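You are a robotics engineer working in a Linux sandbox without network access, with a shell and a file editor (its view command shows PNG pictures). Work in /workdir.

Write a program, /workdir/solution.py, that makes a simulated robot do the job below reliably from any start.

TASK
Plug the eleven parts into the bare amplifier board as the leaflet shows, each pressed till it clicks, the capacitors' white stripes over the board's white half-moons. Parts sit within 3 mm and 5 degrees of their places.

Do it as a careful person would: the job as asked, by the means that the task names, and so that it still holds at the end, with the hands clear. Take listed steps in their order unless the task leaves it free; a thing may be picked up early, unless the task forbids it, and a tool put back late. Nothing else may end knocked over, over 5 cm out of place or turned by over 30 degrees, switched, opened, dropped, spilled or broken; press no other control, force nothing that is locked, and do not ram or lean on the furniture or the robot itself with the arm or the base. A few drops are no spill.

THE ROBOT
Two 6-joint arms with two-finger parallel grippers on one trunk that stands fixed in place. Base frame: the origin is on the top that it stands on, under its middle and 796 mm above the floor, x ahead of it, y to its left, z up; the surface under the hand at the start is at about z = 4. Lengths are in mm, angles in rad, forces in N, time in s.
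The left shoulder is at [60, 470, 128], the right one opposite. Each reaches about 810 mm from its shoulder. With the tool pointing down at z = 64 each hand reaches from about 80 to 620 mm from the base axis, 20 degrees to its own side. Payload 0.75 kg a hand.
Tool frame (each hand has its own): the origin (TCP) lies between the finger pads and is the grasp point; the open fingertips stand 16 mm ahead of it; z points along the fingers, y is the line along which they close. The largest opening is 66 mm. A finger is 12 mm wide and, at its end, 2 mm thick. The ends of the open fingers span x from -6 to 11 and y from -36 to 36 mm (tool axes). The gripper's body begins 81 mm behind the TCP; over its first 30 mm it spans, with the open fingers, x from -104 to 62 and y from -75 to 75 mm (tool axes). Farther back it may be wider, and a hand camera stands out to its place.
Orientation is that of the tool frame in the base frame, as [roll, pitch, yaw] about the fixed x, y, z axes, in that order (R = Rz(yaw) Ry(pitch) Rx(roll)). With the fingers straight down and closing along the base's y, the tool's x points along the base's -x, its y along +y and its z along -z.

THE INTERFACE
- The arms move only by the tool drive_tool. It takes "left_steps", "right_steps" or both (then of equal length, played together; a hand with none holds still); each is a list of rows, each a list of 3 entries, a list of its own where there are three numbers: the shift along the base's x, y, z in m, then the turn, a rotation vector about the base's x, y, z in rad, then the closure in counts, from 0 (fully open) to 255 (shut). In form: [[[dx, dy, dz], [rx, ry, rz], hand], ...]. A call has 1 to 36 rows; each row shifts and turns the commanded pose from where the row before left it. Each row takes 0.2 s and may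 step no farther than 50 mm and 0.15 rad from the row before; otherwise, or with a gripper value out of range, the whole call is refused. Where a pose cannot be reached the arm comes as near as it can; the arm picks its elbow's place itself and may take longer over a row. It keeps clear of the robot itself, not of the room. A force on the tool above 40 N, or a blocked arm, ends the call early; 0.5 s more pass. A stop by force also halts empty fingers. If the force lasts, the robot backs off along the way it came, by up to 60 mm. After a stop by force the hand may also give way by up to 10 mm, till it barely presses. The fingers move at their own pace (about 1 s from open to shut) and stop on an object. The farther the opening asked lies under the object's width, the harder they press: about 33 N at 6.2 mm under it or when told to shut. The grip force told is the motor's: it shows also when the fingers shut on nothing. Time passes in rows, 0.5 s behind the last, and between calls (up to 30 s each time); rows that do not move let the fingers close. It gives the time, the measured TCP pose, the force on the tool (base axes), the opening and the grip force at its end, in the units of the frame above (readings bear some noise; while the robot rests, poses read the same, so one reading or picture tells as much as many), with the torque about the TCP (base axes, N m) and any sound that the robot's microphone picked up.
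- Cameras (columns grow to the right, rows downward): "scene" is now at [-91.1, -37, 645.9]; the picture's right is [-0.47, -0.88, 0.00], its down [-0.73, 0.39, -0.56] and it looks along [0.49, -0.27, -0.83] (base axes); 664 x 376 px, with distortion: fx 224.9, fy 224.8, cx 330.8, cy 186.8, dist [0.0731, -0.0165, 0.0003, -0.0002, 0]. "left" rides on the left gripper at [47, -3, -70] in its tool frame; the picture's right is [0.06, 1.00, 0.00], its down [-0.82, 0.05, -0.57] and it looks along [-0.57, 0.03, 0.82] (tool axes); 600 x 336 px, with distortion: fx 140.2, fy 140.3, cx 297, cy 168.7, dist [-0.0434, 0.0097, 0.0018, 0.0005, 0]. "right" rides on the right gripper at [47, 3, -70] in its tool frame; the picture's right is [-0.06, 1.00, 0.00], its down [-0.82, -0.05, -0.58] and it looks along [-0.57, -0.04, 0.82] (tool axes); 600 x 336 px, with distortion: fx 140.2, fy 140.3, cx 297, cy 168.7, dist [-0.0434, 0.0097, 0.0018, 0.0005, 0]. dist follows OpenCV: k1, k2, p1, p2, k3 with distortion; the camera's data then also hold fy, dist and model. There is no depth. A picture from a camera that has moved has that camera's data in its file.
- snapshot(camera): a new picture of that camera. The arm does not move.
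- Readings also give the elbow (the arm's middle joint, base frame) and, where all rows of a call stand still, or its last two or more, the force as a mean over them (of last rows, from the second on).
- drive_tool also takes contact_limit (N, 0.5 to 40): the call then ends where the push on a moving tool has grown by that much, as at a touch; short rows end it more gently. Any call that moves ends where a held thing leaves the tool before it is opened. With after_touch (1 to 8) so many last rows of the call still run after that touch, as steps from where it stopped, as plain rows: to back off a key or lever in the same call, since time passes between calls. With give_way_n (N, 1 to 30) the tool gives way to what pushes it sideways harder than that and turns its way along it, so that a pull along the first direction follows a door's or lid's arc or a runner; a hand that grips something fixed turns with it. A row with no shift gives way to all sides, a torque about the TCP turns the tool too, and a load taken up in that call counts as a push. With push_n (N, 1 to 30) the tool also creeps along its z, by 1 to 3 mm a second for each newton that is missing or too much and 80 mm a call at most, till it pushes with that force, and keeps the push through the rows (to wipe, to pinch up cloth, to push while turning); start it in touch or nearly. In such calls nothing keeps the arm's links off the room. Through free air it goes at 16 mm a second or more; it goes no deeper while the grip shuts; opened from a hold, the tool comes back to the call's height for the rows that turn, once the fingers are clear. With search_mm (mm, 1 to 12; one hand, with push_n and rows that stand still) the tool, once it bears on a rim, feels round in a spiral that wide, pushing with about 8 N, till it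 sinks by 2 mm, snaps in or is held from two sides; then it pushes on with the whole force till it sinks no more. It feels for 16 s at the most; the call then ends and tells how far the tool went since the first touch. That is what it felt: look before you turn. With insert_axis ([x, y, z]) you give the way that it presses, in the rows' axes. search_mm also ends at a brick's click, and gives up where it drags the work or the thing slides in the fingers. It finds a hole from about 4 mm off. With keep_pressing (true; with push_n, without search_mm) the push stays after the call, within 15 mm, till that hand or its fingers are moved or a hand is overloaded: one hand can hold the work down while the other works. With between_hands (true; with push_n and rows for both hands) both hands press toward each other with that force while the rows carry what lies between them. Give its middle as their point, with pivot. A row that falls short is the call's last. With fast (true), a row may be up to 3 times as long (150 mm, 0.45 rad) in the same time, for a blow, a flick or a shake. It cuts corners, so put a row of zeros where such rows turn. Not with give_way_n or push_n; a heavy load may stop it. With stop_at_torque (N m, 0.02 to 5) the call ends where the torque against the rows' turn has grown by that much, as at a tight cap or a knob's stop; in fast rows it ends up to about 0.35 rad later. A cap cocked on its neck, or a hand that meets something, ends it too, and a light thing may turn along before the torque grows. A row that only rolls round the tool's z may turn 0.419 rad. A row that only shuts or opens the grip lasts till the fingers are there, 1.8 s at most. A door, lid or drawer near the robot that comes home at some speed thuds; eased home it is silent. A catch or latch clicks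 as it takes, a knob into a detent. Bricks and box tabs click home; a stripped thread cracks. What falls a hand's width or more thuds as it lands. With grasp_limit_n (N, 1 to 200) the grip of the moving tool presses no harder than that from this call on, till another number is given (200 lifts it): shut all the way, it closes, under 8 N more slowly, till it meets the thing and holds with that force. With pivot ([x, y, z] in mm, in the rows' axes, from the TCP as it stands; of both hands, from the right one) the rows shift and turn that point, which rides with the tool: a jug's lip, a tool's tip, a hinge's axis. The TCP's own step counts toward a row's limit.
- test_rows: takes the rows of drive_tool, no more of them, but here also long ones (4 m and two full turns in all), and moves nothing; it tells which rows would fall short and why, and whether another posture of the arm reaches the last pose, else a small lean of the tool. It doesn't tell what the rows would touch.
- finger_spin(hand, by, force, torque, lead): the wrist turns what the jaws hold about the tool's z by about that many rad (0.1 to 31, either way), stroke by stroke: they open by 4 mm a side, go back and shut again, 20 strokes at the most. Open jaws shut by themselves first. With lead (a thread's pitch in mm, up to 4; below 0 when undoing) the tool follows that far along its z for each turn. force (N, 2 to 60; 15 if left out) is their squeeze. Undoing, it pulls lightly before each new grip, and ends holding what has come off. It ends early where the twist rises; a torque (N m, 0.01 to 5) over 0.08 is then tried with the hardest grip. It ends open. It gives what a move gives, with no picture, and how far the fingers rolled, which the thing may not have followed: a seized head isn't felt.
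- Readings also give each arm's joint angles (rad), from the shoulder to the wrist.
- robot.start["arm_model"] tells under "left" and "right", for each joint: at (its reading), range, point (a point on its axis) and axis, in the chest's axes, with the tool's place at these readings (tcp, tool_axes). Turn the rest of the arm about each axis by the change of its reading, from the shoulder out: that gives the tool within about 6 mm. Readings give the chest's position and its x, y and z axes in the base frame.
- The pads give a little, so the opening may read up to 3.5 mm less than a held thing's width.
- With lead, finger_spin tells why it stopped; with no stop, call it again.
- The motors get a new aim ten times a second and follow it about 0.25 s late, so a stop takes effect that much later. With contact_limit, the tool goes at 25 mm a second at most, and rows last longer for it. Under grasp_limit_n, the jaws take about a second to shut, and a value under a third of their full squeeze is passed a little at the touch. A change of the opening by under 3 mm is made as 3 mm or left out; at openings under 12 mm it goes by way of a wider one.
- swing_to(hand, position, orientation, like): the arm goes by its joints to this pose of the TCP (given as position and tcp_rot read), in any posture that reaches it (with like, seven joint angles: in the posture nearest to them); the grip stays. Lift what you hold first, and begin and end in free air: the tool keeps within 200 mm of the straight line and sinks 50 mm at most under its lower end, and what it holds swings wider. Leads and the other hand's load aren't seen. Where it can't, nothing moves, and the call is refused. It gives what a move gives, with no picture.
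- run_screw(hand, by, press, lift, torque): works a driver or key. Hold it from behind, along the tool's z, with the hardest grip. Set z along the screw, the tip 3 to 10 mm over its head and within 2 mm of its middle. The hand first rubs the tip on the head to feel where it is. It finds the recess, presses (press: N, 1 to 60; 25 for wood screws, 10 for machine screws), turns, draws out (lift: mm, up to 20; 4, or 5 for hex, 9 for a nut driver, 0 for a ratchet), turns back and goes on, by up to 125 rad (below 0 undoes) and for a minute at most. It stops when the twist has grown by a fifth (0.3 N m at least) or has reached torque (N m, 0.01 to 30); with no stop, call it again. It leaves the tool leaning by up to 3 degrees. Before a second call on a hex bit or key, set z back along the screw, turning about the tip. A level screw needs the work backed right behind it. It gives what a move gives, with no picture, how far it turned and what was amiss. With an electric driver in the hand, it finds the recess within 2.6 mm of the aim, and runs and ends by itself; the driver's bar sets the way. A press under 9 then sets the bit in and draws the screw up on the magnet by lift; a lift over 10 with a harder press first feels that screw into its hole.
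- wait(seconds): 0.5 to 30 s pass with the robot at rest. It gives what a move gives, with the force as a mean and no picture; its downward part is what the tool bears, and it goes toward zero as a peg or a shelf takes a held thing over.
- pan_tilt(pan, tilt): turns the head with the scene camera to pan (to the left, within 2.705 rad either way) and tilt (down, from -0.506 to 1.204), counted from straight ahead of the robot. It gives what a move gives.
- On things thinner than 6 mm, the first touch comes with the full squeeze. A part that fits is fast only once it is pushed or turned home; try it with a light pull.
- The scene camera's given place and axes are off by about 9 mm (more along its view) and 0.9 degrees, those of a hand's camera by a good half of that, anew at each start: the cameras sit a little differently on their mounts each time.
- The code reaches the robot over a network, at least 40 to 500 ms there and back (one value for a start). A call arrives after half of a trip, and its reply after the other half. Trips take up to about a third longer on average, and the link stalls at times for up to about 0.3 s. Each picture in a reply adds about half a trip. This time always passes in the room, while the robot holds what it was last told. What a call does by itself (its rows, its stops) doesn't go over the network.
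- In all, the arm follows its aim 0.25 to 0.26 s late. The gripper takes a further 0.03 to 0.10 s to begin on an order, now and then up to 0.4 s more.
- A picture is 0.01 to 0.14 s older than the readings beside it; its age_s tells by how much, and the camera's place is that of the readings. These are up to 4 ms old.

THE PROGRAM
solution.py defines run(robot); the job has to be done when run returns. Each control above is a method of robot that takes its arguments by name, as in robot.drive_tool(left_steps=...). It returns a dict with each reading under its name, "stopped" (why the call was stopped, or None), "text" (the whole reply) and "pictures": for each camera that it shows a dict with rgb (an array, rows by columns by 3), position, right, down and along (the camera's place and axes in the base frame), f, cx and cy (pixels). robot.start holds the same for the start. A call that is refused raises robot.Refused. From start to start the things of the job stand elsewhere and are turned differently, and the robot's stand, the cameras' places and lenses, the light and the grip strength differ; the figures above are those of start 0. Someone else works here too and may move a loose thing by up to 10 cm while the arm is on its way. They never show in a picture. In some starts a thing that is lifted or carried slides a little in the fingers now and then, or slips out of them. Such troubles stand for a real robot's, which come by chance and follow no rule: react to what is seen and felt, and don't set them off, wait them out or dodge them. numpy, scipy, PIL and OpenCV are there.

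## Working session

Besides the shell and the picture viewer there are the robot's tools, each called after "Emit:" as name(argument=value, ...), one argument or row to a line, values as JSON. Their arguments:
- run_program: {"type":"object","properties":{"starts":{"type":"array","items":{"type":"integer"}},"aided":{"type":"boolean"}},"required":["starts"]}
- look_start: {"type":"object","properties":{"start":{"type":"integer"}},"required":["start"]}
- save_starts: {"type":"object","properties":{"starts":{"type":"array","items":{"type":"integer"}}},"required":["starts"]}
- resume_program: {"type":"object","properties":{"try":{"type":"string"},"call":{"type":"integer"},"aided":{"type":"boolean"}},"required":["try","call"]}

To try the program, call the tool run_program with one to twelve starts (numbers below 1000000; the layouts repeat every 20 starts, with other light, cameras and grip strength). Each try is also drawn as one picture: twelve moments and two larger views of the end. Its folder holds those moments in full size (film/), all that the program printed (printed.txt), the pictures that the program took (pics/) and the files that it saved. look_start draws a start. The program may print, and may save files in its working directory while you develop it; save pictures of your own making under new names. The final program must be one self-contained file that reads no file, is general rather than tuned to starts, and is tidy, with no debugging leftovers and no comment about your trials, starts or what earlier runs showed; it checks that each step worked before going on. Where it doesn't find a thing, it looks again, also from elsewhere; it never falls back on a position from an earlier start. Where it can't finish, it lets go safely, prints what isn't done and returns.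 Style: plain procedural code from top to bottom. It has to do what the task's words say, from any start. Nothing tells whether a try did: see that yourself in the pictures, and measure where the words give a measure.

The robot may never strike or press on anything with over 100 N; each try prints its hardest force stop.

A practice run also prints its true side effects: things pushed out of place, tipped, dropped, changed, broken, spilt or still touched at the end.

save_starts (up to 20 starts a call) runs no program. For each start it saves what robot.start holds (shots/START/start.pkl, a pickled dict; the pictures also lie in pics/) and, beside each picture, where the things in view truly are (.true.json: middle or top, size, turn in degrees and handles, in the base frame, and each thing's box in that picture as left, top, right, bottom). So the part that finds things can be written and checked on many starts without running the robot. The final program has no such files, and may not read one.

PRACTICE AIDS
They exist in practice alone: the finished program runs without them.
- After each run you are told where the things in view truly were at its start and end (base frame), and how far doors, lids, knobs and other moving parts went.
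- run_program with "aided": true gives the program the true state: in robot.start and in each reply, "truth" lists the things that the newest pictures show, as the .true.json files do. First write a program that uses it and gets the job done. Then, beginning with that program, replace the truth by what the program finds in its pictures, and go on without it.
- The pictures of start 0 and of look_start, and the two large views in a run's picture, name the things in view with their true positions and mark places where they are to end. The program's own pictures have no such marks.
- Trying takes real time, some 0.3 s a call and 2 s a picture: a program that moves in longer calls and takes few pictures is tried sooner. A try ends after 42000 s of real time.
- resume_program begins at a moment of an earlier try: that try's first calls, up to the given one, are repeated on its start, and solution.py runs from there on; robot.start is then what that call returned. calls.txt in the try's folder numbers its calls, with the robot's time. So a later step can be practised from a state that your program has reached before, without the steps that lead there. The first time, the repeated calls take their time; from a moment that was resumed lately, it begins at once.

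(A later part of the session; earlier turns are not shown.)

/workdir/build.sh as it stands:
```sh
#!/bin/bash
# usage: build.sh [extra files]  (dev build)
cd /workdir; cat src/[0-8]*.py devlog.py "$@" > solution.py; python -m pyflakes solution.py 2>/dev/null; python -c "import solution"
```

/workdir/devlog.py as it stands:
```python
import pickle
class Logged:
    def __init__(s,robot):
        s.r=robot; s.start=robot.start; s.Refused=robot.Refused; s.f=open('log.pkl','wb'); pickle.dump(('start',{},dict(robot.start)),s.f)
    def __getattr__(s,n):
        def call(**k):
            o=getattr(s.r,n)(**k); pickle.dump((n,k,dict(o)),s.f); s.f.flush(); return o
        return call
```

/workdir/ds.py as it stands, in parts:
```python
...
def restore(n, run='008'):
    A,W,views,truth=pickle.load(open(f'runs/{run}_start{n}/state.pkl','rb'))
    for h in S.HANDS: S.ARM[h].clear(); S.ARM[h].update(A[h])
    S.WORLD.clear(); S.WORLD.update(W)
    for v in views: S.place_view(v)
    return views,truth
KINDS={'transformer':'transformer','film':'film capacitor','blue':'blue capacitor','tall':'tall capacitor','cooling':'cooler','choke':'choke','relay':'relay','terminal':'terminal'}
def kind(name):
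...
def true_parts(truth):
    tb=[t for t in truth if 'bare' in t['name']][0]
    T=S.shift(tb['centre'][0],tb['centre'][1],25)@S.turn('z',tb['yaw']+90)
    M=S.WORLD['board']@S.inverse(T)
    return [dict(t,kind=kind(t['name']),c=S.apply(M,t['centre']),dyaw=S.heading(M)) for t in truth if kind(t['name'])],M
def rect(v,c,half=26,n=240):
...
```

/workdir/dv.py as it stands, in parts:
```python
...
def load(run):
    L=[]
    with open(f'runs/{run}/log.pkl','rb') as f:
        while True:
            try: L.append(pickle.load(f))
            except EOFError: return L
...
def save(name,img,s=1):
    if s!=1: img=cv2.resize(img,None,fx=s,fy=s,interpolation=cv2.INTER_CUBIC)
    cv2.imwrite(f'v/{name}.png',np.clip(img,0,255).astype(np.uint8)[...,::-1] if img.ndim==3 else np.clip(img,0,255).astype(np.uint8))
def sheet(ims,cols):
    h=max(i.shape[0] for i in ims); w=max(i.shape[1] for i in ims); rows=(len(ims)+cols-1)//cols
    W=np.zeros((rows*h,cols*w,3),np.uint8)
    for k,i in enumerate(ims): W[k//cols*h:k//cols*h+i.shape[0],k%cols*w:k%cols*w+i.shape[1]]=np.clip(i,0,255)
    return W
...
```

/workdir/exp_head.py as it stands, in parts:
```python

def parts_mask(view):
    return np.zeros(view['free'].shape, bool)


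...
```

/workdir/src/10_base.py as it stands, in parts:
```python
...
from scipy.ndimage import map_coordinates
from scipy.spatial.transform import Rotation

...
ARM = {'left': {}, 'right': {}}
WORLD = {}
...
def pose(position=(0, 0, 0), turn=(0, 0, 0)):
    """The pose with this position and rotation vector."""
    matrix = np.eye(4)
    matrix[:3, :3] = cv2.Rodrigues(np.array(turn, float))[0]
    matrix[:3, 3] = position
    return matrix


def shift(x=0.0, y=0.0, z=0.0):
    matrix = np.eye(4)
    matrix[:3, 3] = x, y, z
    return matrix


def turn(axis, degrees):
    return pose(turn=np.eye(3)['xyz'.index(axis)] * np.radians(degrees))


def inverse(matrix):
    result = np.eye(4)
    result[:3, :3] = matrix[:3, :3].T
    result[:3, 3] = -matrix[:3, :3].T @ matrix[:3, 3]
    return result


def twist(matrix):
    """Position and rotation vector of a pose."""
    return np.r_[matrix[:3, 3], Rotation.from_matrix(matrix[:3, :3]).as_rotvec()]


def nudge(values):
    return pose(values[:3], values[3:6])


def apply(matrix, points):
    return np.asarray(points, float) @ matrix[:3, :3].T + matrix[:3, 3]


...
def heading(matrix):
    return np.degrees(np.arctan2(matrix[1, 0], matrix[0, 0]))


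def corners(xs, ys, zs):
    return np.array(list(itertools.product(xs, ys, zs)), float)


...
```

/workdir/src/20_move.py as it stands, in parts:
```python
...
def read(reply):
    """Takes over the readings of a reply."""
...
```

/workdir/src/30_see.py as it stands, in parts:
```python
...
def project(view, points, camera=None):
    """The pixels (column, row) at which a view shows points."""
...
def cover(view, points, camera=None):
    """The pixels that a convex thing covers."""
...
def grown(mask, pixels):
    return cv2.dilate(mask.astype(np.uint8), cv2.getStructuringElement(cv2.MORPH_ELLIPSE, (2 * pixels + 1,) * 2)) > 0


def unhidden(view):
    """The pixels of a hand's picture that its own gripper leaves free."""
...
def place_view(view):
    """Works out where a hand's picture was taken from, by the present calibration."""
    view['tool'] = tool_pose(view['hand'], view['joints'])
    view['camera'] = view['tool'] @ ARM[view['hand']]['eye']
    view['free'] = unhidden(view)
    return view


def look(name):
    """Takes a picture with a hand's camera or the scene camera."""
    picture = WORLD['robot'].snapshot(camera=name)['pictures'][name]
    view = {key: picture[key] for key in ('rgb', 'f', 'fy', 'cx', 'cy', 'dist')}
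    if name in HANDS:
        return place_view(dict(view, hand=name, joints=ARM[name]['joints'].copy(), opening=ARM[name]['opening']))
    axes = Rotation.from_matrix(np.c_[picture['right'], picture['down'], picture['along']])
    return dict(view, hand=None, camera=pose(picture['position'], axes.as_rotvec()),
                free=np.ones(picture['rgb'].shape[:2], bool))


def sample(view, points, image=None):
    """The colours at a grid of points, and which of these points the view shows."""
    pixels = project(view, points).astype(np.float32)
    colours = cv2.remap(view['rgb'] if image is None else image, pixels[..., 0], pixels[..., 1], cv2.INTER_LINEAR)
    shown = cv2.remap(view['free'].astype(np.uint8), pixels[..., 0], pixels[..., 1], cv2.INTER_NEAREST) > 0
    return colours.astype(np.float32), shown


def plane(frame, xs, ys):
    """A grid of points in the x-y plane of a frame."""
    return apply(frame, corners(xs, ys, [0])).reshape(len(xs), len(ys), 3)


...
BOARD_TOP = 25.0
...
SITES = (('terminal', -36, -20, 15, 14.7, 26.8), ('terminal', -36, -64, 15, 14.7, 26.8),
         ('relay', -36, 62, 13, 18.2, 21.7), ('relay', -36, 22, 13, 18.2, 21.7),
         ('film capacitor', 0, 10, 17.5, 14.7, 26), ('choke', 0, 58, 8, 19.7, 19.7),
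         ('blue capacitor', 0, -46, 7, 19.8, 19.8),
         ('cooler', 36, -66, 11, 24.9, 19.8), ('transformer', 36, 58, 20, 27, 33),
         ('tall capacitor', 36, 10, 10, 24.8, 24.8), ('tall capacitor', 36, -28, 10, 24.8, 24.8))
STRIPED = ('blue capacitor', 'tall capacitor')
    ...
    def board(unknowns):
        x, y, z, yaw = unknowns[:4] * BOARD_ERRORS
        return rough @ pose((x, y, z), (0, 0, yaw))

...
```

View /workdir/v/a.png

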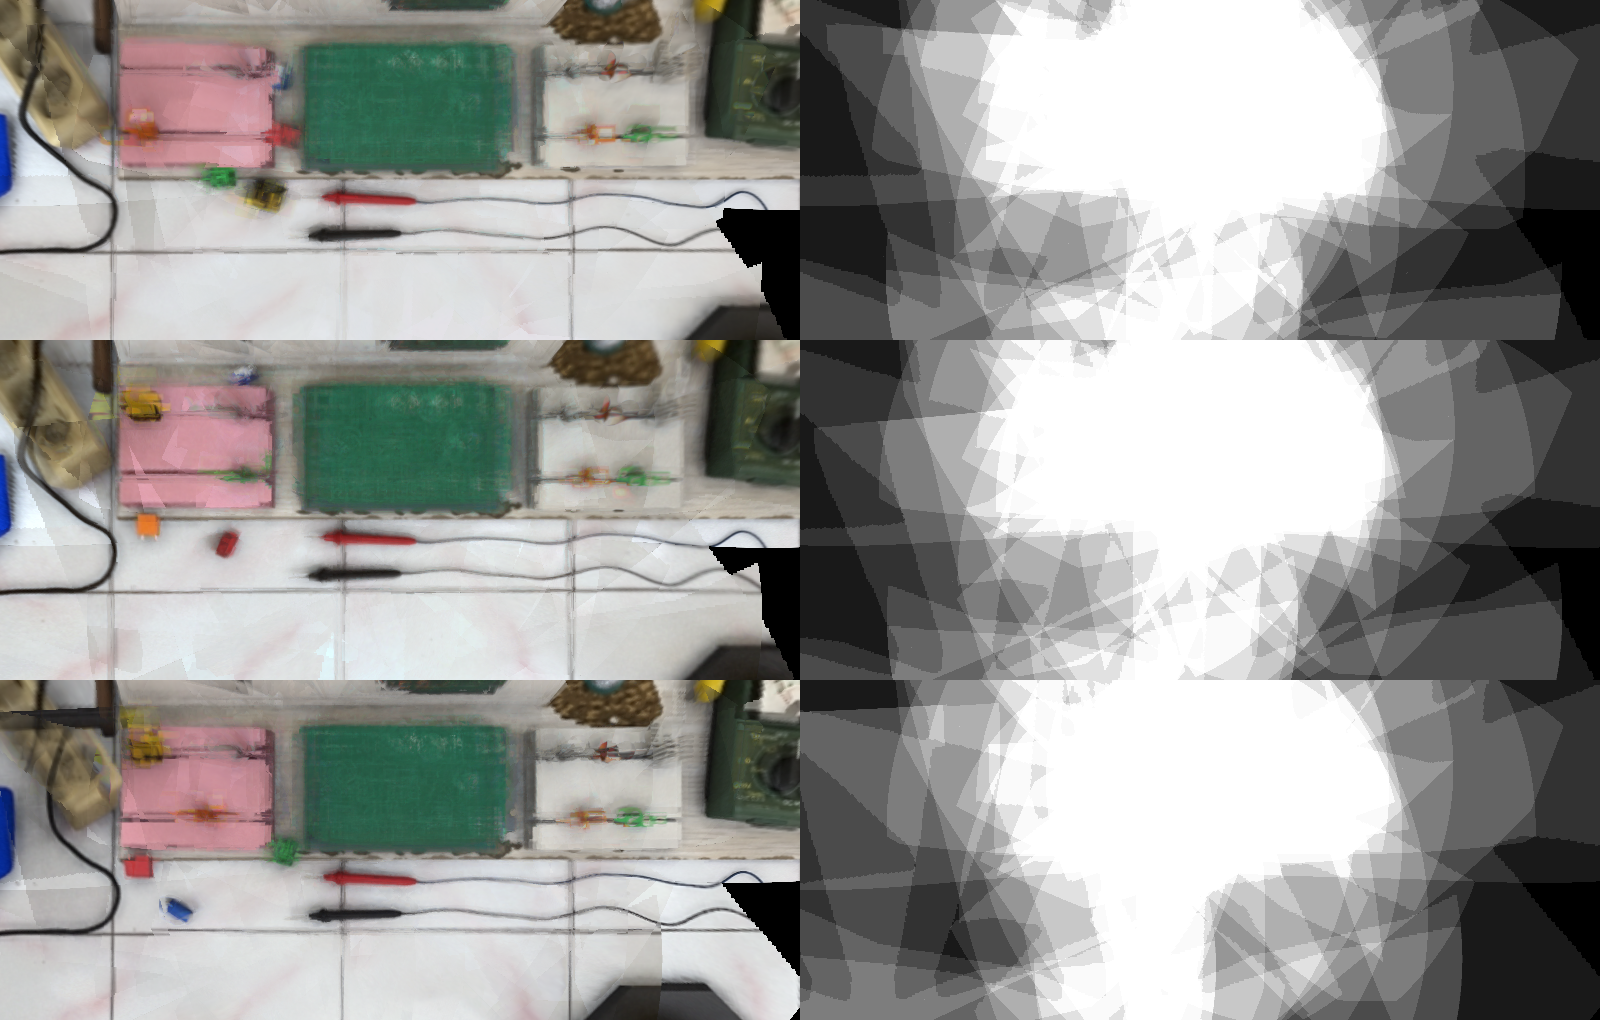

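```bash
cd /workdir && cat > src/40_shapes.py <<'EOF'


# ---------------------------------------------------------------- the shapes of the parts

# Colour against white paper, and the least and most light that a face of it may catch.
MATERIALS = {'green': ((0.20, 0.66, 0.27), 0.4, 1.3), 'orange': ((1.0, 0.50, 0.17), 0.45, 1.35),
             'red': ((0.76, 0.19, 0.20), 0.4, 1.35), 'blue': ((0.15, 0.28, 0.64), 0.35, 1.35),
             'yellow': ((0.96, 0.79, 0.17), 0.45, 1.35), 'copper': ((0.72, 0.36, 0.13), 0.4, 1.4),
             'black': ((0.19, 0.19, 0.19), 0.3, 1.5), 'white': ((1.0, 1.0, 0.97), 0.55, 1.25),
             'metal': ((0.8, 0.79, 0.75), 0.4, 1.5), 'pink': ((0.98, 0.65, 0.70), 0.4, 1.25)}
PIN_LENGTH = 6.0


def prism(material, outline, bottom, top):
    """An upright convex solid: its corners, and its faces as rows of outward normal and distance."""
    outline = np.array(outline, float)
    edges = np.roll(outline, -1, 0) - outline
    normals = edges[:, ::-1] * [1, -1] / np.linalg.norm(edges, axis=1)[:, None]
    sides = np.c_[normals, np.zeros(len(outline)), (normals * outline).sum(1)]
    return {'material': material, 'faces': np.r_[sides, [[0, 0, 1, top], [0, 0, -1, -bottom]]],
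            'corners': np.array([(x, y, z) for x, y in outline for z in (bottom, top)])}


def block(material, depth, width, bottom, top, x=0.0, y=0.0):
    return prism(material, np.array([(1, 1), (-1, 1), (-1, -1), (1, -1)]) * (depth / 2, width / 2) + (x, y), bottom, top)


def arc(radius, degrees):
    return radius * np.c_[np.cos(np.radians(degrees)), np.sin(np.radians(degrees))]


def rod(material, diameter, bottom, top, y=0.0, sides=16):
    return prism(material, arc(diameter / 2 * (1 + 3.3 / sides**2), np.arange(sides) * 360 / sides) + (0, y), bottom, top)


def can(material, diameter, height):
    stripe = np.r_[[(0, 0)], arc(diameter / 2 + 0.25, np.linspace(-145, -35, 6))]
    return [rod(material, diameter, 0, height), prism('white', stripe, 2.5, height + 0.1),
            rod('metal', diameter * 0.72, height - 1, height + 0.2, sides=10)]


def shape(kind, size, key, solids):
    """A part's frame lies in the middle of its underside, with the pins along y, as on the board."""
    spacing = next(site[3] for site in SITES if site[0] == kind)
    pins = [rod('metal', 1.8, -PIN_LENGTH, 0, y, 5) for y in (-spacing / 2, spacing / 2)]
    points = np.concatenate([solid['corners'] for solid in solids])
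    body = points[ConvexHull(points).vertices]
    tips = np.array([(0, y, -PIN_LENGTH) for y in (-spacing / 2, spacing / 2)])
    return {'kind': kind, 'size': np.array(size, float), 'key': key, 'solids': solids + pins, 'body': body, 'tips': tips,
            'hull': np.r_[body, tips], 'middle': np.array([0, 0, size[2] / 2]), 'round': size[0] == size[1],
            'turns': (0,) if kind in STRIPED + ('terminal',) else (0, 180)}


SHAPES = {part['kind']: part for part in (
    shape('terminal', (12, 24, 16), 'green', [block('green', 12, 24, 0, 16)]
          + [solid for y in (-6, 6) for solid in (block('black', 1, 6, 2.5, 7.5, -5.6, y), rod('metal', 7.2, 15, 16.5, y, 8))]),
    shape('relay', (15.5, 19, 18), 'orange', [block('orange', 15.5, 19, 0, 18), block('white', 9.5, 13, 17, 18.1)]),
    shape('film capacitor', (12, 23, 19), 'red', [block('red', 12, 23, 0, 19)]),
    shape('choke', (16, 16, 19), 'copper', [rod('black', 16, 0, 3), rod('copper', 15.2, 3, 16), rod('black', 16, 16, 19)]),
    shape('blue capacitor', (13, 13, 22), 'blue', can('blue', 13, 22)),
    shape('tall capacitor', (18, 18, 31), 'black', can('black', 18, 31)),
    shape('cooler', (22, 17, 28), 'metal', [block('black', 21, 14, 0, 26.5), block('white', 21, 4, 0, 28)]
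          + [block('white', 2, 17, 0, 28, x) for x in np.linspace(-10, 10, 6)]),
    shape('transformer', (24, 30, 24), 'yellow', [block('black', 24, 25, 0, 3), block('black', 12, 29.6, 2, 23.8),
                                                  block('yellow', 8.5, 30, 6, 24), block('yellow', 24, 21, 3, 20)]))}

# A stand's frame lies in the middle of its top. Its two slots run along y.
STAND_TOP = 16.0
SLOTS = (-30, 30)
STAND_SIZE = (58, 75)
STANDS = {colour: {'middle': np.zeros(3), 'hull': corners((-58, 58), (-75, 75), (-12, 0)),
                   'solids': [block(colour, depth, 150, -12, 0, x) for depth, x in ((26, -45), (56, 0), (26, 45))]
                   + [block('black', 4, 150, -12, -0.1, x) for x in SLOTS]} for colour in ('pink', 'white')}
HOLDER = {'hull': corners((-61, 61), (-96, 96), (-21, 0)), 'solids': [block('black', 122, 192, -21, 0)]}


# ---------------------------------------------------------------- matching shapes to pictures

def patch(view, point, radius, others=()):
    """A small, undistorted and white-balanced picture round a point, with the nearness of the other things in it."""
    sight = apply(inverse(view['camera']), point)
    distance = np.linalg.norm(sight)
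    if sight[2] < 0.35 * distance or distance < radius + 15:
        return None
    axis = np.cross((0, 0, 1), sight / distance)
    camera = view['camera'] @ pose(turn=axis / np.sinc(np.arccos(sight[2] / distance) / np.pi)) @ turn('z', 20)
    pitch = max(sight[2] / distance / view['f'], radius / distance / 60)
    half = int(radius / np.sqrt(distance**2 - radius**2) / pitch) + 6
    steps = np.arange(-half, half + 1) * pitch
    colours, shown = sample(view, plane(camera @ shift(z=1), steps, steps).swapaxes(0, 1))
    piece = {'camera': camera, 'pitch': pitch, 'colours': colours / view['white'], 'shown': shown,
             'steps': ((np.arange(4 * half + 2) - 2 * half - 0.5) * pitch / 2).astype(np.float32)}
    piece['others'] = np.zeros((4 * half + 2,) * 2, np.float32)
    for other in others:
        np.maximum(piece['others'], cast(piece, other['shape'], other['pose'])[0], out=piece['others'])
    return piece


def cast(piece, form, placed):
    """Draws a shape at twice a patch's resolution: the inverse depth, and the number of the face seen (0 for none)."""
    steps, local = piece['steps'], inverse(piece['camera']) @ placed
    nearness, labels = np.zeros((len(steps),) * 2, np.float32), np.zeros((len(steps),) * 2, np.intp)
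    first = 1
    for solid in form['solids']:
        numbers = first + np.arange(len(solid['faces']))
        first += len(numbers)
        points = apply(local, solid['corners'])
        flat = points[:, :2] / np.maximum(points[:, 2:], 1e-3)
        (left, top), (right, bottom) = np.searchsorted(steps, [flat.min(0), flat.max(0)])
        if left == right or top == bottom:
            continue
        normals = solid['faces'][:, :3] @ local[:3, :3].T
        distances = solid['faces'][:, 3] + normals @ local[:3, 3]
        a, b, c = (normals / distances[:, None]).astype(np.float32).T[:, :, None, None]
        planes = a * steps[left:right] + (b * steps[top:bottom, None] + c)
        front = planes[distances < 0]
        if len(front):
            near, window = front.min(0), np.s_[top:bottom, left:right]
            hit = (near > planes[distances > 0].max(0)) & (near > nearness[window])
            nearness[window][hit] = near[hit]
            labels[window][hit] = numbers[distances < 0][front[:, hit].argmin(0)]
    return nearness, labels


def palette(form):
    """The colour and the limits of light for each face number of a shape."""
    if 'palette' not in form:
        rows = [MATERIALS[solid['material']] for solid in form['solids'] for _ in solid['faces']]
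        form['palette'] = [np.array(column, np.float32) for column in zip(MATERIALS['black'], *rows)]
    return form['palette']


def compare(piece, form, placed, blur=0.0):
    """How well a placed shape explains a patch: its gain over the bare background, the misfit and the pixels covered.

    Also gives the normal equations for a small move of the shape (about its middle) and a shift of the picture.
    """
    def soften(image, width=np.hypot(0.8, blur)):
        return cv2.GaussianBlur(image, (0, 0), width)

    def shrink(image):
        return soften(cv2.resize(image, piece['shown'].shape, interpolation=cv2.INTER_AREA))

    nearness, labels = cast(piece, form, placed)
    solid = (labels > 0).astype(np.float32)
    covered = shrink(solid)
    hidden = (piece['others'] * 0.99 > nearness) & (labels > 0)
    usable = piece['shown'] & (shrink(hidden.astype(np.float32)) < 0.1) & (covered > 0.01)
    if usable.sum() < 20:
        return np.zeros(3), np.zeros((9, 9))
    seen = soften(piece['colours'], blur) if blur else piece['colours']
    outside = ((covered < 0.03) & piece['shown']).astype(np.float32)
    spread = sum(soften(np.dstack([seen * outside[..., None], outside]), width) * weight
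                 for width, weight in ((1.2, 1), (3.5, 0.01)))
    behind = (spread[..., :3] + 1e-6 * seen[outside > 0].sum(0) / (outside.sum() + 1)) / (spread[..., 3:] + 1e-6)
    base, dimmest, brightest = palette(form)
    counted = np.where(usable.repeat(2, 0).repeat(2, 1), labels, 0).ravel()
    counts = np.bincount(counted, minlength=len(base))[:, None]
    colours, misfit = np.zeros(base.shape, np.float32), seen
    for _ in range(3):
        fine = misfit.repeat(2, 0).repeat(2, 1).reshape(-1, 3)
        colours += np.stack([np.bincount(counted, channel, len(base)) for channel in fine.T], 1) / np.maximum(counts, 1)
        lit = base * np.clip((colours * base).sum(1) / (base * base).sum(1), dimmest, brightest)[:, None]
        colours = lit + (colours - lit) / np.maximum(1, np.linalg.norm(colours - lit, axis=1) / 0.08)[:, None]
        colours[0] = 0
        front = shrink(colours[labels])
        misfit = seen - front - (1 - covered[..., None]) * behind
    errors = (misfit[usable] ** 2).sum(1) / 0.1**2
    gain = np.log1p(((seen - behind)[usable] ** 2).sum(1) / 0.1**2) - np.log1p(errors)
    verdict = np.array([gain.sum(), np.log1p(errors) @ covered[usable], covered[usable].sum()])
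    down, across = ((np.gradient(front, axis=axis) - np.gradient(covered, axis=axis)[..., None] * behind)[usable]
                    for axis in (0, 1))
    rows, columns = (np.argwhere(usable).T - len(usable) // 2) * piece['pitch']
    depths = covered[usable] / shrink(nearness)[usable]
    rays = np.c_[columns, rows, np.ones(len(rows))]
    slopes = np.stack([across, down, -across * columns[:, None] - down * rows[:, None]], -1) @ piece['camera'][:3, :3].T
    slopes /= -(depths * piece['pitch'])[:, None, None]
    levers = apply(piece['camera'], rays * depths[:, None]) - apply(placed, form['middle'])
    terms = np.concatenate([slopes, np.cross(levers[:, None], slopes), -across[..., None], -down[..., None],
                            misfit[usable][..., None]], -1) / np.sqrt(1 + errors)[:, None, None] / (0.2 * (1 + blur))
    piece['model'] = front + (1 - covered[..., None]) * behind
    return verdict, terms.reshape(-1, 9).T @ terms.reshape(-1, 9)


def match(pieces, form, prior, spreads, blurs, start=None, slack=0.6):
    """Fits a shape's pose to patches, near a prior with these spreads (mm and rad, along the axes of the frame).

    Each picture may be off by some pixels of slack. Gives the pose, and the sums of what compare() tells.
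    """
    placed = prior if start is None else start
    cameras = [piece['camera'] for piece in pieces]
    pieces, offsets = [dict(piece) for piece in pieces], np.zeros((len(pieces), 2))
    weights = 1 / np.r_[spreads, [slack] * offsets.size] ** 2
    for blur in blurs:
        middle = apply(placed, form['middle'])
        strayed = np.r_[middle - apply(prior, form['middle']), twist(placed @ inverse(prior))[3:], offsets.ravel()]
        normal, pull, verdict = np.diag(weights), -weights * strayed, np.zeros(3)
        for k, piece in enumerate(pieces):
            numbers, equations = compare(piece, form, placed, blur)
            unknowns = np.r_[0:6, 6 + 2 * k, 7 + 2 * k]
            normal[np.ix_(unknowns, unknowns)] += equations[:8, :8]
            pull[unknowns] += equations[:8, 8]
            verdict += numbers
        step = np.linalg.solve(normal, pull) * 1.2
        placed = shift(*middle) @ nudge(step) @ shift(*-middle) @ placed
        offsets += step[6:].reshape(-1, 2)
        for piece, camera, (across, down) in zip(pieces, cameras, offsets):
            piece['camera'] = camera @ pose(turn=np.array([down, -across, 0]) * piece['pitch'])
    return placed, verdict
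EOF
sed -i 's/^from scipy.spatial.transform import Rotation/from scipy.spatial import ConvexHull\nfrom scipy.spatial.transform import Rotation/' src/10_base.py
python - <<'EOF'
import re
s=open('/workdir/src/30_see.py').read()
s=s.replace("""    view['free'] = unhidden(view)
    return view
""","""    view['free'] = unhidden(view)
    tint = ARM[view['hand']]['tint']
    view['white'] = tint * np.percentile((view['rgb'][view['free']][::7] / tint).min(1), 85).astype(np.float32)
    return view


def tint(views):
    \"\"\"The colour cast of a camera, from the brightest pale things in its pictures.\"\"\"
    casts = []
    for view in views:
        pixels = view['rgb'][view['free'] & (view['rgb'].max(2) < 253)][::7]
        white = np.median(pixels[pixels.min(1) >= np.percentile(pixels.min(1), 75)], 0)
        casts.append(white / white[1])
    return np.median(casts, 0).astype(np.float32)
""")
s=s.replace("    tint = ARM[view['hand']]['tint']\n    view['white'] = tint * np.percentile((view['rgb'][view['free']][::7] / tint).min(1), 85).astype(np.float32)","    cast_ = ARM[view['hand']]['tint']\n    view['white'] = cast_ * np.percentile((view['rgb'][view['free']][::7] / cast_).min(1), 85).astype(np.float32)")
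open('/workdir/src/30_see.py','w').write(s)
s=open('/workdir/ds.py').read()
s=s.replace("    for v in views: S.place_view(v)\n","""    for h in S.HANDS: S.ARM[h]['tint']=np.ones(3,np.float32)
    for v in views: S.place_view(v)
    for h in S.HANDS: S.ARM[h]['tint']=S.tint([v for v in views if v['hand']==h and v['tag']=='cal'])
    for v in views: S.place_view(v)
""")
open('/workdir/ds.py','w').write(s)
EOF
./build.sh exp_head.py; python - <<'EOF'
import json,glob
for n in range(20):
    T=json.load(open(glob.glob(f'/workdir/shots/{n}/pics/*scene.true.json')[0])) if glob.glob(f'/workdir/shots/{n}/pics/*scene.true.json') else None
    if T is None: print(glob.glob(f'/workdir/shots/{n}/*')); break
    T=T if isinstance(T,list) else T.get('things',T)
    print(n,[(t['name'].split()[-2][:4]+t['name'].split()[-1][:3],t['yaw']) for t in T if t.get('tilt',0)<5 and any(k in t['name'] for k in('stand','choke','cooling','striped'))])
EOF
```

```text
0 [('stricap', 90.0), ('stricap', -90.0), ('coolblo', -90.0), ('chokcoi', -90.0), ('partsta', -90.0)]
1 [('stricap', 87.0), ('stricap', -90.0), ('coolblo', -93.0), ('chokcoi', -93.0), ('partsta', -90.0)]
2 [('stricap', 90.0), ('coolblo', -90.0), ('chokcoi', -90.0), ('stricap', 90.0), ('partsta', -90.0)]
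3 [('stricap', 89.0), ('stricap', -90.0), ('coolblo', -91.0), ('chokcoi', -91.0), ('partsta', -90.0), ('partsta', -91.0)]
4 [('stricap', 90.0), ('stricap', -90.0), ('coolblo', -90.0), ('chokcoi', -90.0), ('partsta', -90.0)]
5 [('stricap', 90.0), ('coolblo', -90.0), ('chokcoi', -90.0), ('partsta', -90.0), ('partsta', -90.0)]
6 [('stricap', 90.0), ('stricap', -90.0), ('coolblo', -90.0), ('chokcoi', -90.0), ('stricap', 90.0), ('partsta', -90.0)]
7 [('stricap', 96.0), ('stricap', -90.0), ('coolblo', -84.0), ('chokcoi', -84.0), ('partsta', -90.0), ('partsta', -84.0)]
8 [('stricap', 90.0), ('stricap', -90.0), ('coolblo', -90.0), ('chokcoi', -90.0)]
9 [('stricap', 90.0), ('stricap', -90.0), ('coolblo', -90.0), ('chokcoi', -90.0), ('partsta', -90.0), ('partsta', -90.0)]
10 [('stricap', 90.0), ('stricap', -90.0), ('coolblo', -90.0), ('chokcoi', -90.0), ('partsta', -90.0)]
11 [('stricap', 90.0), ('coolblo', -90.0), ('chokcoi', -90.0), ('partsta', -90.0), ('partsta', -90.0)]
12 [('stricap', 90.0), ('stricap', -91.0), ('coolblo', -90.0), ('chokcoi', -90.0), ('stricap', 89.0), ('partsta', -90.0), ('partsta', -91.0)]
13 [('stricap', 90.0), ('stricap', -90.0), ('coolblo', -90.0), ('chokcoi', -90.0), ('partsta', -90.0)]
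14 [('stricap', 90.0), ('stricap', -90.0), ('coolblo', -90.0), ('chokcoi', -90.0), ('partsta', -90.0)]
15 [('stricap', 92.0), ('coolblo', -88.0), ('chokcoi', -88.0), ('stricap', 90.0), ('partsta', -90.0)]
16 [('stricap', 90.0), ('stricap', -90.0), ('coolblo', -90.0), ('chokcoi', -90.0), ('partsta', -90.0)]
17 [('stricap', 90.0), ('coolblo', -90.0), ('chokcoi', -90.0), ('stricap', 90.0), ('partsta', -90.0)]
18 [('stricap', 90.0), ('coolblo', -90.0), ('chokcoi', -90.0), ('partsta', -90.0), ('partsta', -90.0)]
19 [('stricap', 90.0), ('stricap', -90.0), ('coolblo', -90.0), ('chokcoi', -90.0), ('partsta', -90.0), ('partsta', -90.0)]
```

```bash
cd /workdir && cat > src/50_find.py <<'EOF'


# ---------------------------------------------------------------- finding the stands and the parts

MAT_TOP = 4.0
MAT_FRONT = -72.0
HALF_TURN = turn('z', 180)


def fixtures():
    return [{'shape': HOLDER, 'pose': WORLD['board']}] + WORLD['stands']


def resting_parts(but=None):
    return [part for part in WORLD['parts'] if part['pose'] is not None and part is not but]


def middle_of(part):
    return apply(part['pose'], part['shape']['middle'])


def floor_under(points):
    """The height of the table, the mat, the stands or the board under points."""
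    level = np.where(apply(inverse(WORLD['board']), points)[..., 0] > MAT_FRONT, MAT_TOP, 0.0)
    for fixture in fixtures():
        inside = np.all(abs(apply(inverse(fixture['pose']), points)[..., :2]) < fixture['shape']['hull'].max(0)[:2], -1)
        level = np.where(inside, fixture['pose'][2, 3], level)
    return level


def parts_mask(view):
    """The pixels that the known parts cover."""
    mask = np.zeros(view['free'].shape, bool)
    for part in WORLD['parts']:
        placed = view['tool'] @ part['in hand'] if part is ARM[view['hand']]['held'] else part['pose']
        if placed is not None:
            mask |= cover(view, apply(placed, part['shape']['hull']))
    return grown(mask, 3)


def layers(views, points, images):
    """The images' values at a grid of points, for each view that looks down on them; NaN where it does not."""
    stack = []
    for view, image in zip(views, images):
        values, shown = sample(view, points, image)
        sight = points - view['camera'][:3, 3]
        distance = np.linalg.norm(sight, axis=-1)
        shown &= (-sight[..., 2] > 0.5 * distance) & (distance < 380) & (sight @ view['camera'][:3, 2] > 0)
        values[~shown] = np.nan
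        stack.append(values)
    return np.array(stack)


def typical(stack, share=0.5):
    """The value that this share of the views stays under; zero where there is none."""
    ranks = np.round(np.maximum(np.isfinite(stack).sum(0) - 1, 0) * share).astype(int)
    return np.nan_to_num(np.take_along_axis(np.sort(stack, 0), ranks[None], 0)[0])


def mosaic(views, points):
    return typical(layers(views, points, [view['rgb'] / view['white'] for view in views]))


def patches(views, point, radius, count, others):
    """Patches from the views that show a point best, from as different sides as may be."""
    offers = []
    for view in views:
        column, row = np.round(project(view, point)).astype(int)
        sight = view['camera'][:3, 3] - point
        distance = np.linalg.norm(sight)
        if 0 <= row < view['free'].shape[0] and 0 <= column < view['free'].shape[1] and view['free'][row, column] \
                and sight[2] > 0.4 * distance:
            offers.append([distance, sight / distance, view])
    pieces = []
    while offers and len(pieces) < count:
        _, direction, view = offers.pop(int(np.argmin([offer[0] for offer in offers])))
        piece = patch(view, point, radius, others)
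        if piece is not None and piece['shown'].mean() > 0.5:
            pieces.append(piece)
            for offer in offers:
                offer[0] *= 1 + 0.5 * np.exp(-np.sum((offer[1] - direction) ** 2) / 0.15)
    return pieces


def find_stand(views, colour, guess, reach):
    """The pose of a stand near a guess, or None."""
    seen = mosaic(views, plane(guess, np.arange(-reach - 70, reach + 71, 2), np.arange(-reach - 90, reach + 91, 2)))
    best = 0.3, None
    for angle in range(-20, 21, 2):
        x, y, _ = abs(plane(turn('z', -angle), np.arange(-70, 71, 2), np.arange(-90, 91, 2))).transpose(2, 0, 1)
        top = np.array(MATERIALS[colour][0]) * np.clip(abs(x - SLOTS[1]) / 4, 0.4, 0.9)[..., None]
        model = np.where(((x < STAND_SIZE[0]) & (y < STAND_SIZE[1]))[..., None], top, (0.68, 0.66, 0.62))
        weights = ((x < STAND_SIZE[0] + 6) & (y < STAND_SIZE[1] + 8)).astype(np.float32)
        scores = cv2.matchTemplate(seen, model.astype(np.float32), cv2.TM_CCOEFF_NORMED, mask=weights)
        _, score, _, (column, row) = cv2.minMaxLoc(np.nan_to_num(scores, posinf=0))
        if score > best[0]:
            best = score, guess @ shift(2 * row - reach, 2 * column - reach) @ turn('z', angle)
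    WORLD['score'] = best[0]
    if best[1] is None:
        return None
    pieces = patches(views, best[1][:3, 3], 100, 4, fixtures()[:1])
    return match(pieces, STANDS[colour], best[1], (4, 4, 1, 1e-4, 1e-4, 0.05), (2, 1, 0.5, 0, 0))[0]


def likeness(view, material):
    """How much each pixel looks like a material."""
    colours = view['rgb'] / view['white']
    if material == 'metal':
        grey = colours.max(2)
        ripple = cv2.morphologyEx(grey, cv2.MORPH_CLOSE, np.ones((3, 3), np.uint8)) - grey
        return np.clip(cv2.blur(np.minimum(ripple * 10, 1), (3, 3)), 0, 1) * (grey - colours.min(2) < 0.15)
    base, dimmest, brightest = MATERIALS[material]
    base = np.float32(base)
    lit = np.clip(colours @ base / (base @ base), dimmest, brightest)
    return np.exp(-((colours - lit[..., None] * base) ** 2).sum(2) / (0.08 + 0.08 * lit) ** 2)


def candidates(views, form, count):
    """The spots on the bench that look most like a kind of part."""
    points = plane(WORLD['board'], np.arange(-230, 92, 2.0), np.arange(-380, 381, 2.0))
    points[..., 2] = floor_under(points)
    on_board = points[..., 2] > BOARD_TOP - 3
    images = [likeness(view, form['key']) for view in views]
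    votes = np.max([typical(layers(views, points + (0, 0, height), images), 0.4) for height in (7, 13)], 0)
    votes = cv2.GaussianBlur(votes, (0, 0), 2.0) - cv2.GaussianBlur(votes, (0, 0), 8.0)
    votes[on_board & (form['key'] in ('green', 'black', 'metal'))] = 0
    peaks = np.argwhere((votes == cv2.dilate(votes, np.ones((9, 9), np.uint8))) & (votes > 0.03))
    return [points[tuple(peak)] for peak in sorted(peaks, key=lambda peak: -votes[tuple(peak)])[:count]]


def slot_poses(form, stand, x, y):
    return [stand['pose'] @ shift(x, y) @ turn('z', angle) for angle in ((0,) if len(form['turns']) > 1 else (0, 180))]


def lying_attitudes(form):
    """The ways in which a part can lie on a flat top."""
    rolls = (0, 90) if len(form['turns']) > 1 else (0, 90, 180, 270)
    return [turn('y', 90) @ turn('z', roll) for roll in rolls] + [turn('y', 180)]


def laid(form, attitude_, point):
    """The pose of a part that rests in an attitude with its middle over a point."""
    placed = shift(*point) @ attitude_ @ shift(*-form['middle'])
    return shift(z=floor_under(np.array(point, float)) - apply(placed, form['body'])[:, 2].min()) @ placed


def upright(placed):
    return placed[2, 2] > 0.95


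def spreads_at(form, placed):
    """How far a resting part may be from its expected pose."""
    return (3, 5, 0.7, 0.01, 0.01, 0.02 if form['kind'] == 'choke' else 0.1) if upright(placed) else (6, 6, 2.5, 0.15, 0.15, 0.3)


def recognise(views, form, point, others):
    """The likely poses of a part near a point, best first, each with its verdict."""
    radius = np.linalg.norm(form['size']) / 2 + 9
    pieces = patches(views, np.r_[point[:2], floor_under(point) + 9], radius, 4, others)
    guesses = [laid(form, turn('z', yaw) @ attitude_, point) for attitude_ in lying_attitudes(form) for yaw in range(0, 360, 30)]
    for stand, x in itertools.product(WORLD['stands'], SLOTS):
        local = apply(inverse(stand['pose']), point)
        if abs(local[0] - x) < 14 and abs(local[1]) < STAND_SIZE[1]:
            guesses += slot_poses(form, stand, x, local[1])
    tries = [(guess, guess, np.zeros(3)) for guess in guesses]
    for count, used, blurs in ((len(tries), 2, (2, 1)), (14, 4, (1, 0.5, 0)), (6, 4, (0.5, 0, 0, 0))):
        tries = [(guess, *match(pieces[:used], form, guess, spreads_at(form, guess), blurs, placed))
                 for guess, placed, _ in tries[:count]]
        tries.sort(key=lambda entry: -entry[2][0])
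    return [entry[1:] for entry in tries]
EOF
python - <<'EOF'
s=open('/workdir/exp_head.py').read()
s=s.replace("""def parts_mask(view):
    return np.zeros(view['free'].shape, bool)
""","")
open('/workdir/exp_head.py','w').write(s)
EOF
./build.sh exp_head.py; cat > t13.py <<'EOF'
from ds import *
import time
def setup(n,tags=('cal','survey')):
    views,truth=restore(n); S.WORLD.update(stands=[],parts=[])
    sv=[v for v in views if v['tag'] in tags]
    for col,y in (('pink',200),('white',-200)):
        t=time.time(); T=S.find_stand(sv,col,S.WORLD['board']@S.shift(0,y,-9),100)
        S.WORLD['stands'].append(dict(shape=S.STANDS[col],pose=T)); S.WORLD[col]=(S.WORLD['score'],time.time()-t)
    return views,sv,truth
if __name__=='__main__':
  for n in (24,31,40,22,43,28):
    views,sv,truth=setup(n); P,M=true_parts(truth)
    print(n,[(np.array(S.WORLD[c]),S.twist(S.inverse(S.WORLD['board'])@s['pose'])[[0,1,2,5]]*[1,1,1,57.3]) for c,s in zip(('pink','white'),S.WORLD['stands'])])
    print('   ',[(S.apply(S.inverse(S.WORLD['board'])@M,t['centre'])[:2],t['yaw']) for t in truth if 'stand' in t['name']])
    out=[]
    for k,f in S.SHAPES.items():
        C=S.candidates(sv,f,12)
        for p in P:
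            if p['kind']==k:
                d=[np.hypot(*(c-p['c'])[:2]) for c in C]; out.append(f"{k[:4]}{'L' if p['tilt']>5 else ''}:{int(np.argmin(d))}/{len(C)}({min(d):.0f})")
    print('   ',' '.join(out))
EOF
python t13.py
```

```text
24 [(array([0.58, 0.91]), array([  0.19, 199.82, -10.06,  -0.09])), (array([0.6 , 0.86]), array([   1.6 , -204.57,   -9.17,   -0.  ]))]
    []Traceback (most recent call last):
  File "/workdir/t13.py", line 20, in <module>
    d=[np.hypot(*(c-p['c'])[:2]) for c in C]; out.append(f"{k[:4]}{'L' if p['tilt']>5 else ''}:{int(np.argmin(d))}/{len(C)}({min(d):.0f})")
                                                                          ~^^^^^^^^
KeyError: 'tilt'
```

```bash
cd /workdir && sed -i "s/return \[dict(t,kind=/return [dict(t,tilt=t.get('tilt',0),kind=/" ds.py && python t13.py
```

```text
24 [(array([0.58, 0.88]), array([  0.19, 199.82, -10.06,  -0.09])), (array([0.6 , 0.84]), array([   1.6 , -204.57,   -9.17,   -0.  ]))]
    []
    termL:0/12(4) term:1/12(9) rela:0/12(3) rela:1/12(3) filmL:0/12(4) chok:2/12(4) blueL:1/12(6) blue:4/12(104) blue:0/12(111) tall:3/12(4) tall:9/12(6) cool:2/12(6) tranL:1/12(8)
31 [(array([0.48, 0.89]), array([ -9.53, 190.62,  -9.27,   2.16])), (array([0.58, 0.85]), array([   5.14, -207.95,   -9.27,    2.13]))]
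    []
    term:1/12(6) term:0/12(8) relaL:0/12(3) rela:1/12(4) film:0/12(1) chok:2/12(4) blueL:2/12(7) blue:4/12(95) blue:0/12(95) tall:1/12(4) tallL:4/12(11) cool:4/12(13) tran:0/12(8)
40 [(array([0.53, 0.89]), array([  0.09, 199.9 , -10.21,   0.02])), (array([0.58, 0.85]), array([  -1.05, -199.27,   -9.22,   -0.05]))]
    []
    term:0/12(4) term:1/12(10) relaL:0/11(5) rela:1/11(4) filmL:0/12(1) chok:2/12(3) blueL:1/12(11) blue:5/12(96) blue:0/12(110) tall:4/12(4) tall:8/12(6) cool:5/12(100) tran:2/12(6)
22 [(array([0.47, 0.91]), array([  0.08, 200.11, -10.08,   0.02])), (array([0.56, 0.76]), array([  -0.72, -199.1 ,   -9.19,   -0.11]))]
    []
    term:0/12(4) term:1/12(8) rela:1/12(2) rela:0/12(4) film:0/12(2) chok:0/12(3) blue:1/12(0) blue:7/12(96) blue:0/12(110) tall:2/12(4) tallL:5/12(115) cool:9/12(95) tran:1/12(13)
43 [(array([0.51, 0.77]), array([ -0.38, 199.84,  -9.77,  -0.01])), (array([0.53, 0.76]), array([  -8.01, -194.05,   -9.11,   -1.03]))]
    []
    term:0/12(6) term:1/12(8) rela:2/11(6) rela:0/11(6) filmL:1/12(5) chok:1/12(2) blueL:7/12(121) blue:7/12(420) blue:6/12(44) tall:0/12(53) tall:5/12(4) cool:7/12(113) tran:1/12(10)
28 [(array([0.51, 0.82]), array([ -0.39, 199.57, -10.13,  -0.12])), (array([0.61, 0.82]), array([  -0.73, -197.53,   -8.93,    0.26]))]
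    []
    termL:0/12(4) term:2/12(2) rela:1/12(5) rela:0/12(6) filmL:1/12(6) chok:2/12(5) blueL:0/12(1) blue:9/12(169) blue:7/12(68) tall:0/12(53) tall:4/12(6) cool:3/12(6) tran:1/12(8)
```

```bash
cd /workdir && sed -i "s/'blue':'blue capacitor'/'blue striped':'blue capacitor'/" ds.py && cat > t14.py <<'EOF'
from t13 import *
def show(views,form,T,others,k=4,n=150):
    c=S.apply(T,form['middle']); ps=S.patches(views,c,np.linalg.norm(form['size'])/2+7,k,others); ims=[]
    for p in ps:
        S.compare(p,form,T)
        if 'model' in p: ims+=[cv2.resize(x*210,(n,n),interpolation=cv2.INTER_CUBIC) for x in (p['colours'],p['model'])]
    return ims+[np.zeros((n,n,3))]*(2*k-len(ims))
def tell(T):
    return f"tilt {np.degrees(np.arccos(T[2,2])):.0f} zaz {np.degrees(np.arctan2(T[1,2],T[0,2])):.0f} yz {T[2,1]:.2f} hd {S.heading(T):.1f}"
if __name__=='__main__':
  ims=[]
  for n in map(int,sys.argv[1:]):
    views,sv,truth=setup(n); P,M=true_parts(truth)
    for p in P:
        f=S.SHAPES[p['kind']]; t=time.time()
        R=S.recognise(views,f,p['c']+[2,-2,0],S.fixtures())
        T,v=R[0]
        alt=[r for r in R if min(np.linalg.norm(S.twist(S.inverse(r[0])@T@S.turn('z',a))[3:]) for a in f['turns'])>0.4]
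        print(n,p['kind'][:6],p['tilt'],p['yaw'],'|',tell(T),'d',(S.apply(T,f['hull']).min(0)+S.apply(T,f['hull']).max(0))/2-p['c'],'gain %.0f per %.2f mis %.2f'%(v[0],v[0]/v[2],v[1]/v[2]),'alt %.0f'%(alt[0][1][0] if alt else 0),'%.1fs'%(time.time()-t))
        ims+=show(views,f,T,S.fixtures(),3,130)
  save('a',sheet(ims,12))
EOF
python t14.py 24 40
```

```text
24 transf 90 -105.0 | tilt 66 zaz -12 yz 0.02 hd -8.5 d [ 0.56  0.46 -1.79] gain 8422 per 2.21 mis 1.02 alt 5665 2.2s
24 tall c 0 90.0 | tilt 0 zaz 90 yz 0.01 hd 178.1 d [ 0.91  0.92 -1.4 ] gain 5147 per 3.21 mis 0.40 alt 3841 2.0s
24 tall c 0 -90.0 | tilt 1 zaz -119 yz 0.01 hd 4.6 d [ 1.16 -0.24 -1.93] gain 8046 per 2.72 mis 0.75 alt 5306 2.4s
24 cooler 0 -90.0 | tilt 1 zaz 120 yz -0.01 hd 0.0 d [-0.8  -0.14  0.59] gain 3225 per 1.23 mis 0.51 alt 1551 2.0s
24 choke 0 -90.0 | tilt 0 zaz -180 yz 0.00 hd -0.2 d [-0.18  0.69 -2.06] gain 4948 per 3.74 mis 0.12 alt 4890 1.5s
24 film c 90 -103.0 | tilt 85 zaz 171 yz -0.02 hd 156.9 d [ 0.97  1.76 -0.9 ] gain 6272 per 2.24 mis 0.75 alt 5870 2.0s
24 blue c 90 -101.0 | tilt 93 zaz -11 yz -0.99 hd -101.8 d [ 1.23 -1.08 -0.12] gain 3722 per 2.89 mis 0.59 alt 3058 2.2s
24 relay 0 -90.0 | tilt 0 zaz 138 yz -0.00 hd -0.3 d [ 1.03  0.51 -1.4 ] gain 8250 per 2.33 mis 0.51 alt 5024 2.2s
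24 relay 0 -90.0 | tilt 1 zaz 158 yz -0.00 hd -0.3 d [ 0.66  0.5  -2.13] gain 6166 per 2.82 mis 0.50 alt 3710 1.7s
24 termin 90 95.0 | tilt 87 zaz 5 yz 0.00 hd 4.9 d [ 1.03  1.18 -0.97] gain 7396 per 2.96 mis 0.73 alt 6607 2.2s
24 termin 0 -90.0 | tilt 1 zaz 176 yz -0.00 hd -0.1 d [-0.65  0.2  -1.02] gain 6606 per 2.29 mis 0.44 alt 6561 2.8s
40 transf 0 -90.0 | tilt 1 zaz 180 yz -0.00 hd -0.0 d [0.75 0.59 1.19] gain 12665 per 2.74 mis 0.69 alt 9328 3.3s
40 tall c 0 90.0 | tilt 0 zaz 123 yz 0.00 hd 178.6 d [ 0.45  0.9  -1.12] gain 5430 per 3.33 mis 0.36 alt 4252 2.0s
40 tall c 0 -90.0 | tilt 1 zaz -117 yz 0.01 hd 3.6 d [ 1.22 -0.14 -2.06] gain 7238 per 2.51 mis 1.07 alt 4829 2.4s
40 cooler 0 -90.0 | tilt 1 zaz 88 yz -0.01 hd -0.8 d [-0.39 -0.3   0.38] gain 3020 per 1.24 mis 0.55 alt 1639 1.9s
40 choke 0 -90.0 | tilt 0 zaz 180 yz -0.00 hd 0.3 d [ 0.25  0.31 -2.06] gain 4933 per 3.84 mis 0.15 alt 4874 1.5s
40 film c 180 -25.0 | tilt 179 zaz -71 yz 0.01 hd 65.0 d [ 1.27 -0.02 -2.52] gain 8509 per 3.67 mis 0.44 alt 6831 1.6s
40 blue c 90 116.0 | tilt 93 zaz -63 yz -0.99 hd -152.8 d [ 1.62 -0.58 -1.1 ] gain 2947 per 2.76 mis 0.57 alt 2263 1.5s
40 relay 75 88.0 | tilt 76 zaz -1 yz 0.01 hd 1.0 d [ 2.23  0.3  -0.49] gain 8402 per 3.19 mis 0.40 alt 8311 1.7s
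40 relay 0 -90.0 | tilt 0 zaz 162 yz -0.00 hd 0.1 d [ 0.17  0.49 -2.14] gain 6408 per 2.87 mis 0.53 alt 3820 1.7s
40 termin 0 -90.0 | tilt 0 zaz -141 yz 0.01 hd 0.2 d [ 0.79  0.35 -1.22] gain 6700 per 2.64 mis 1.03 alt 6561 2.4s
40 termin 0 -90.0 | tilt 1 zaz -174 yz 0.00 hd 0.0 d [-0.13  0.2  -1.1 ] gain 6328 per 2.31 mis 0.43 alt 6326 2.7s
```

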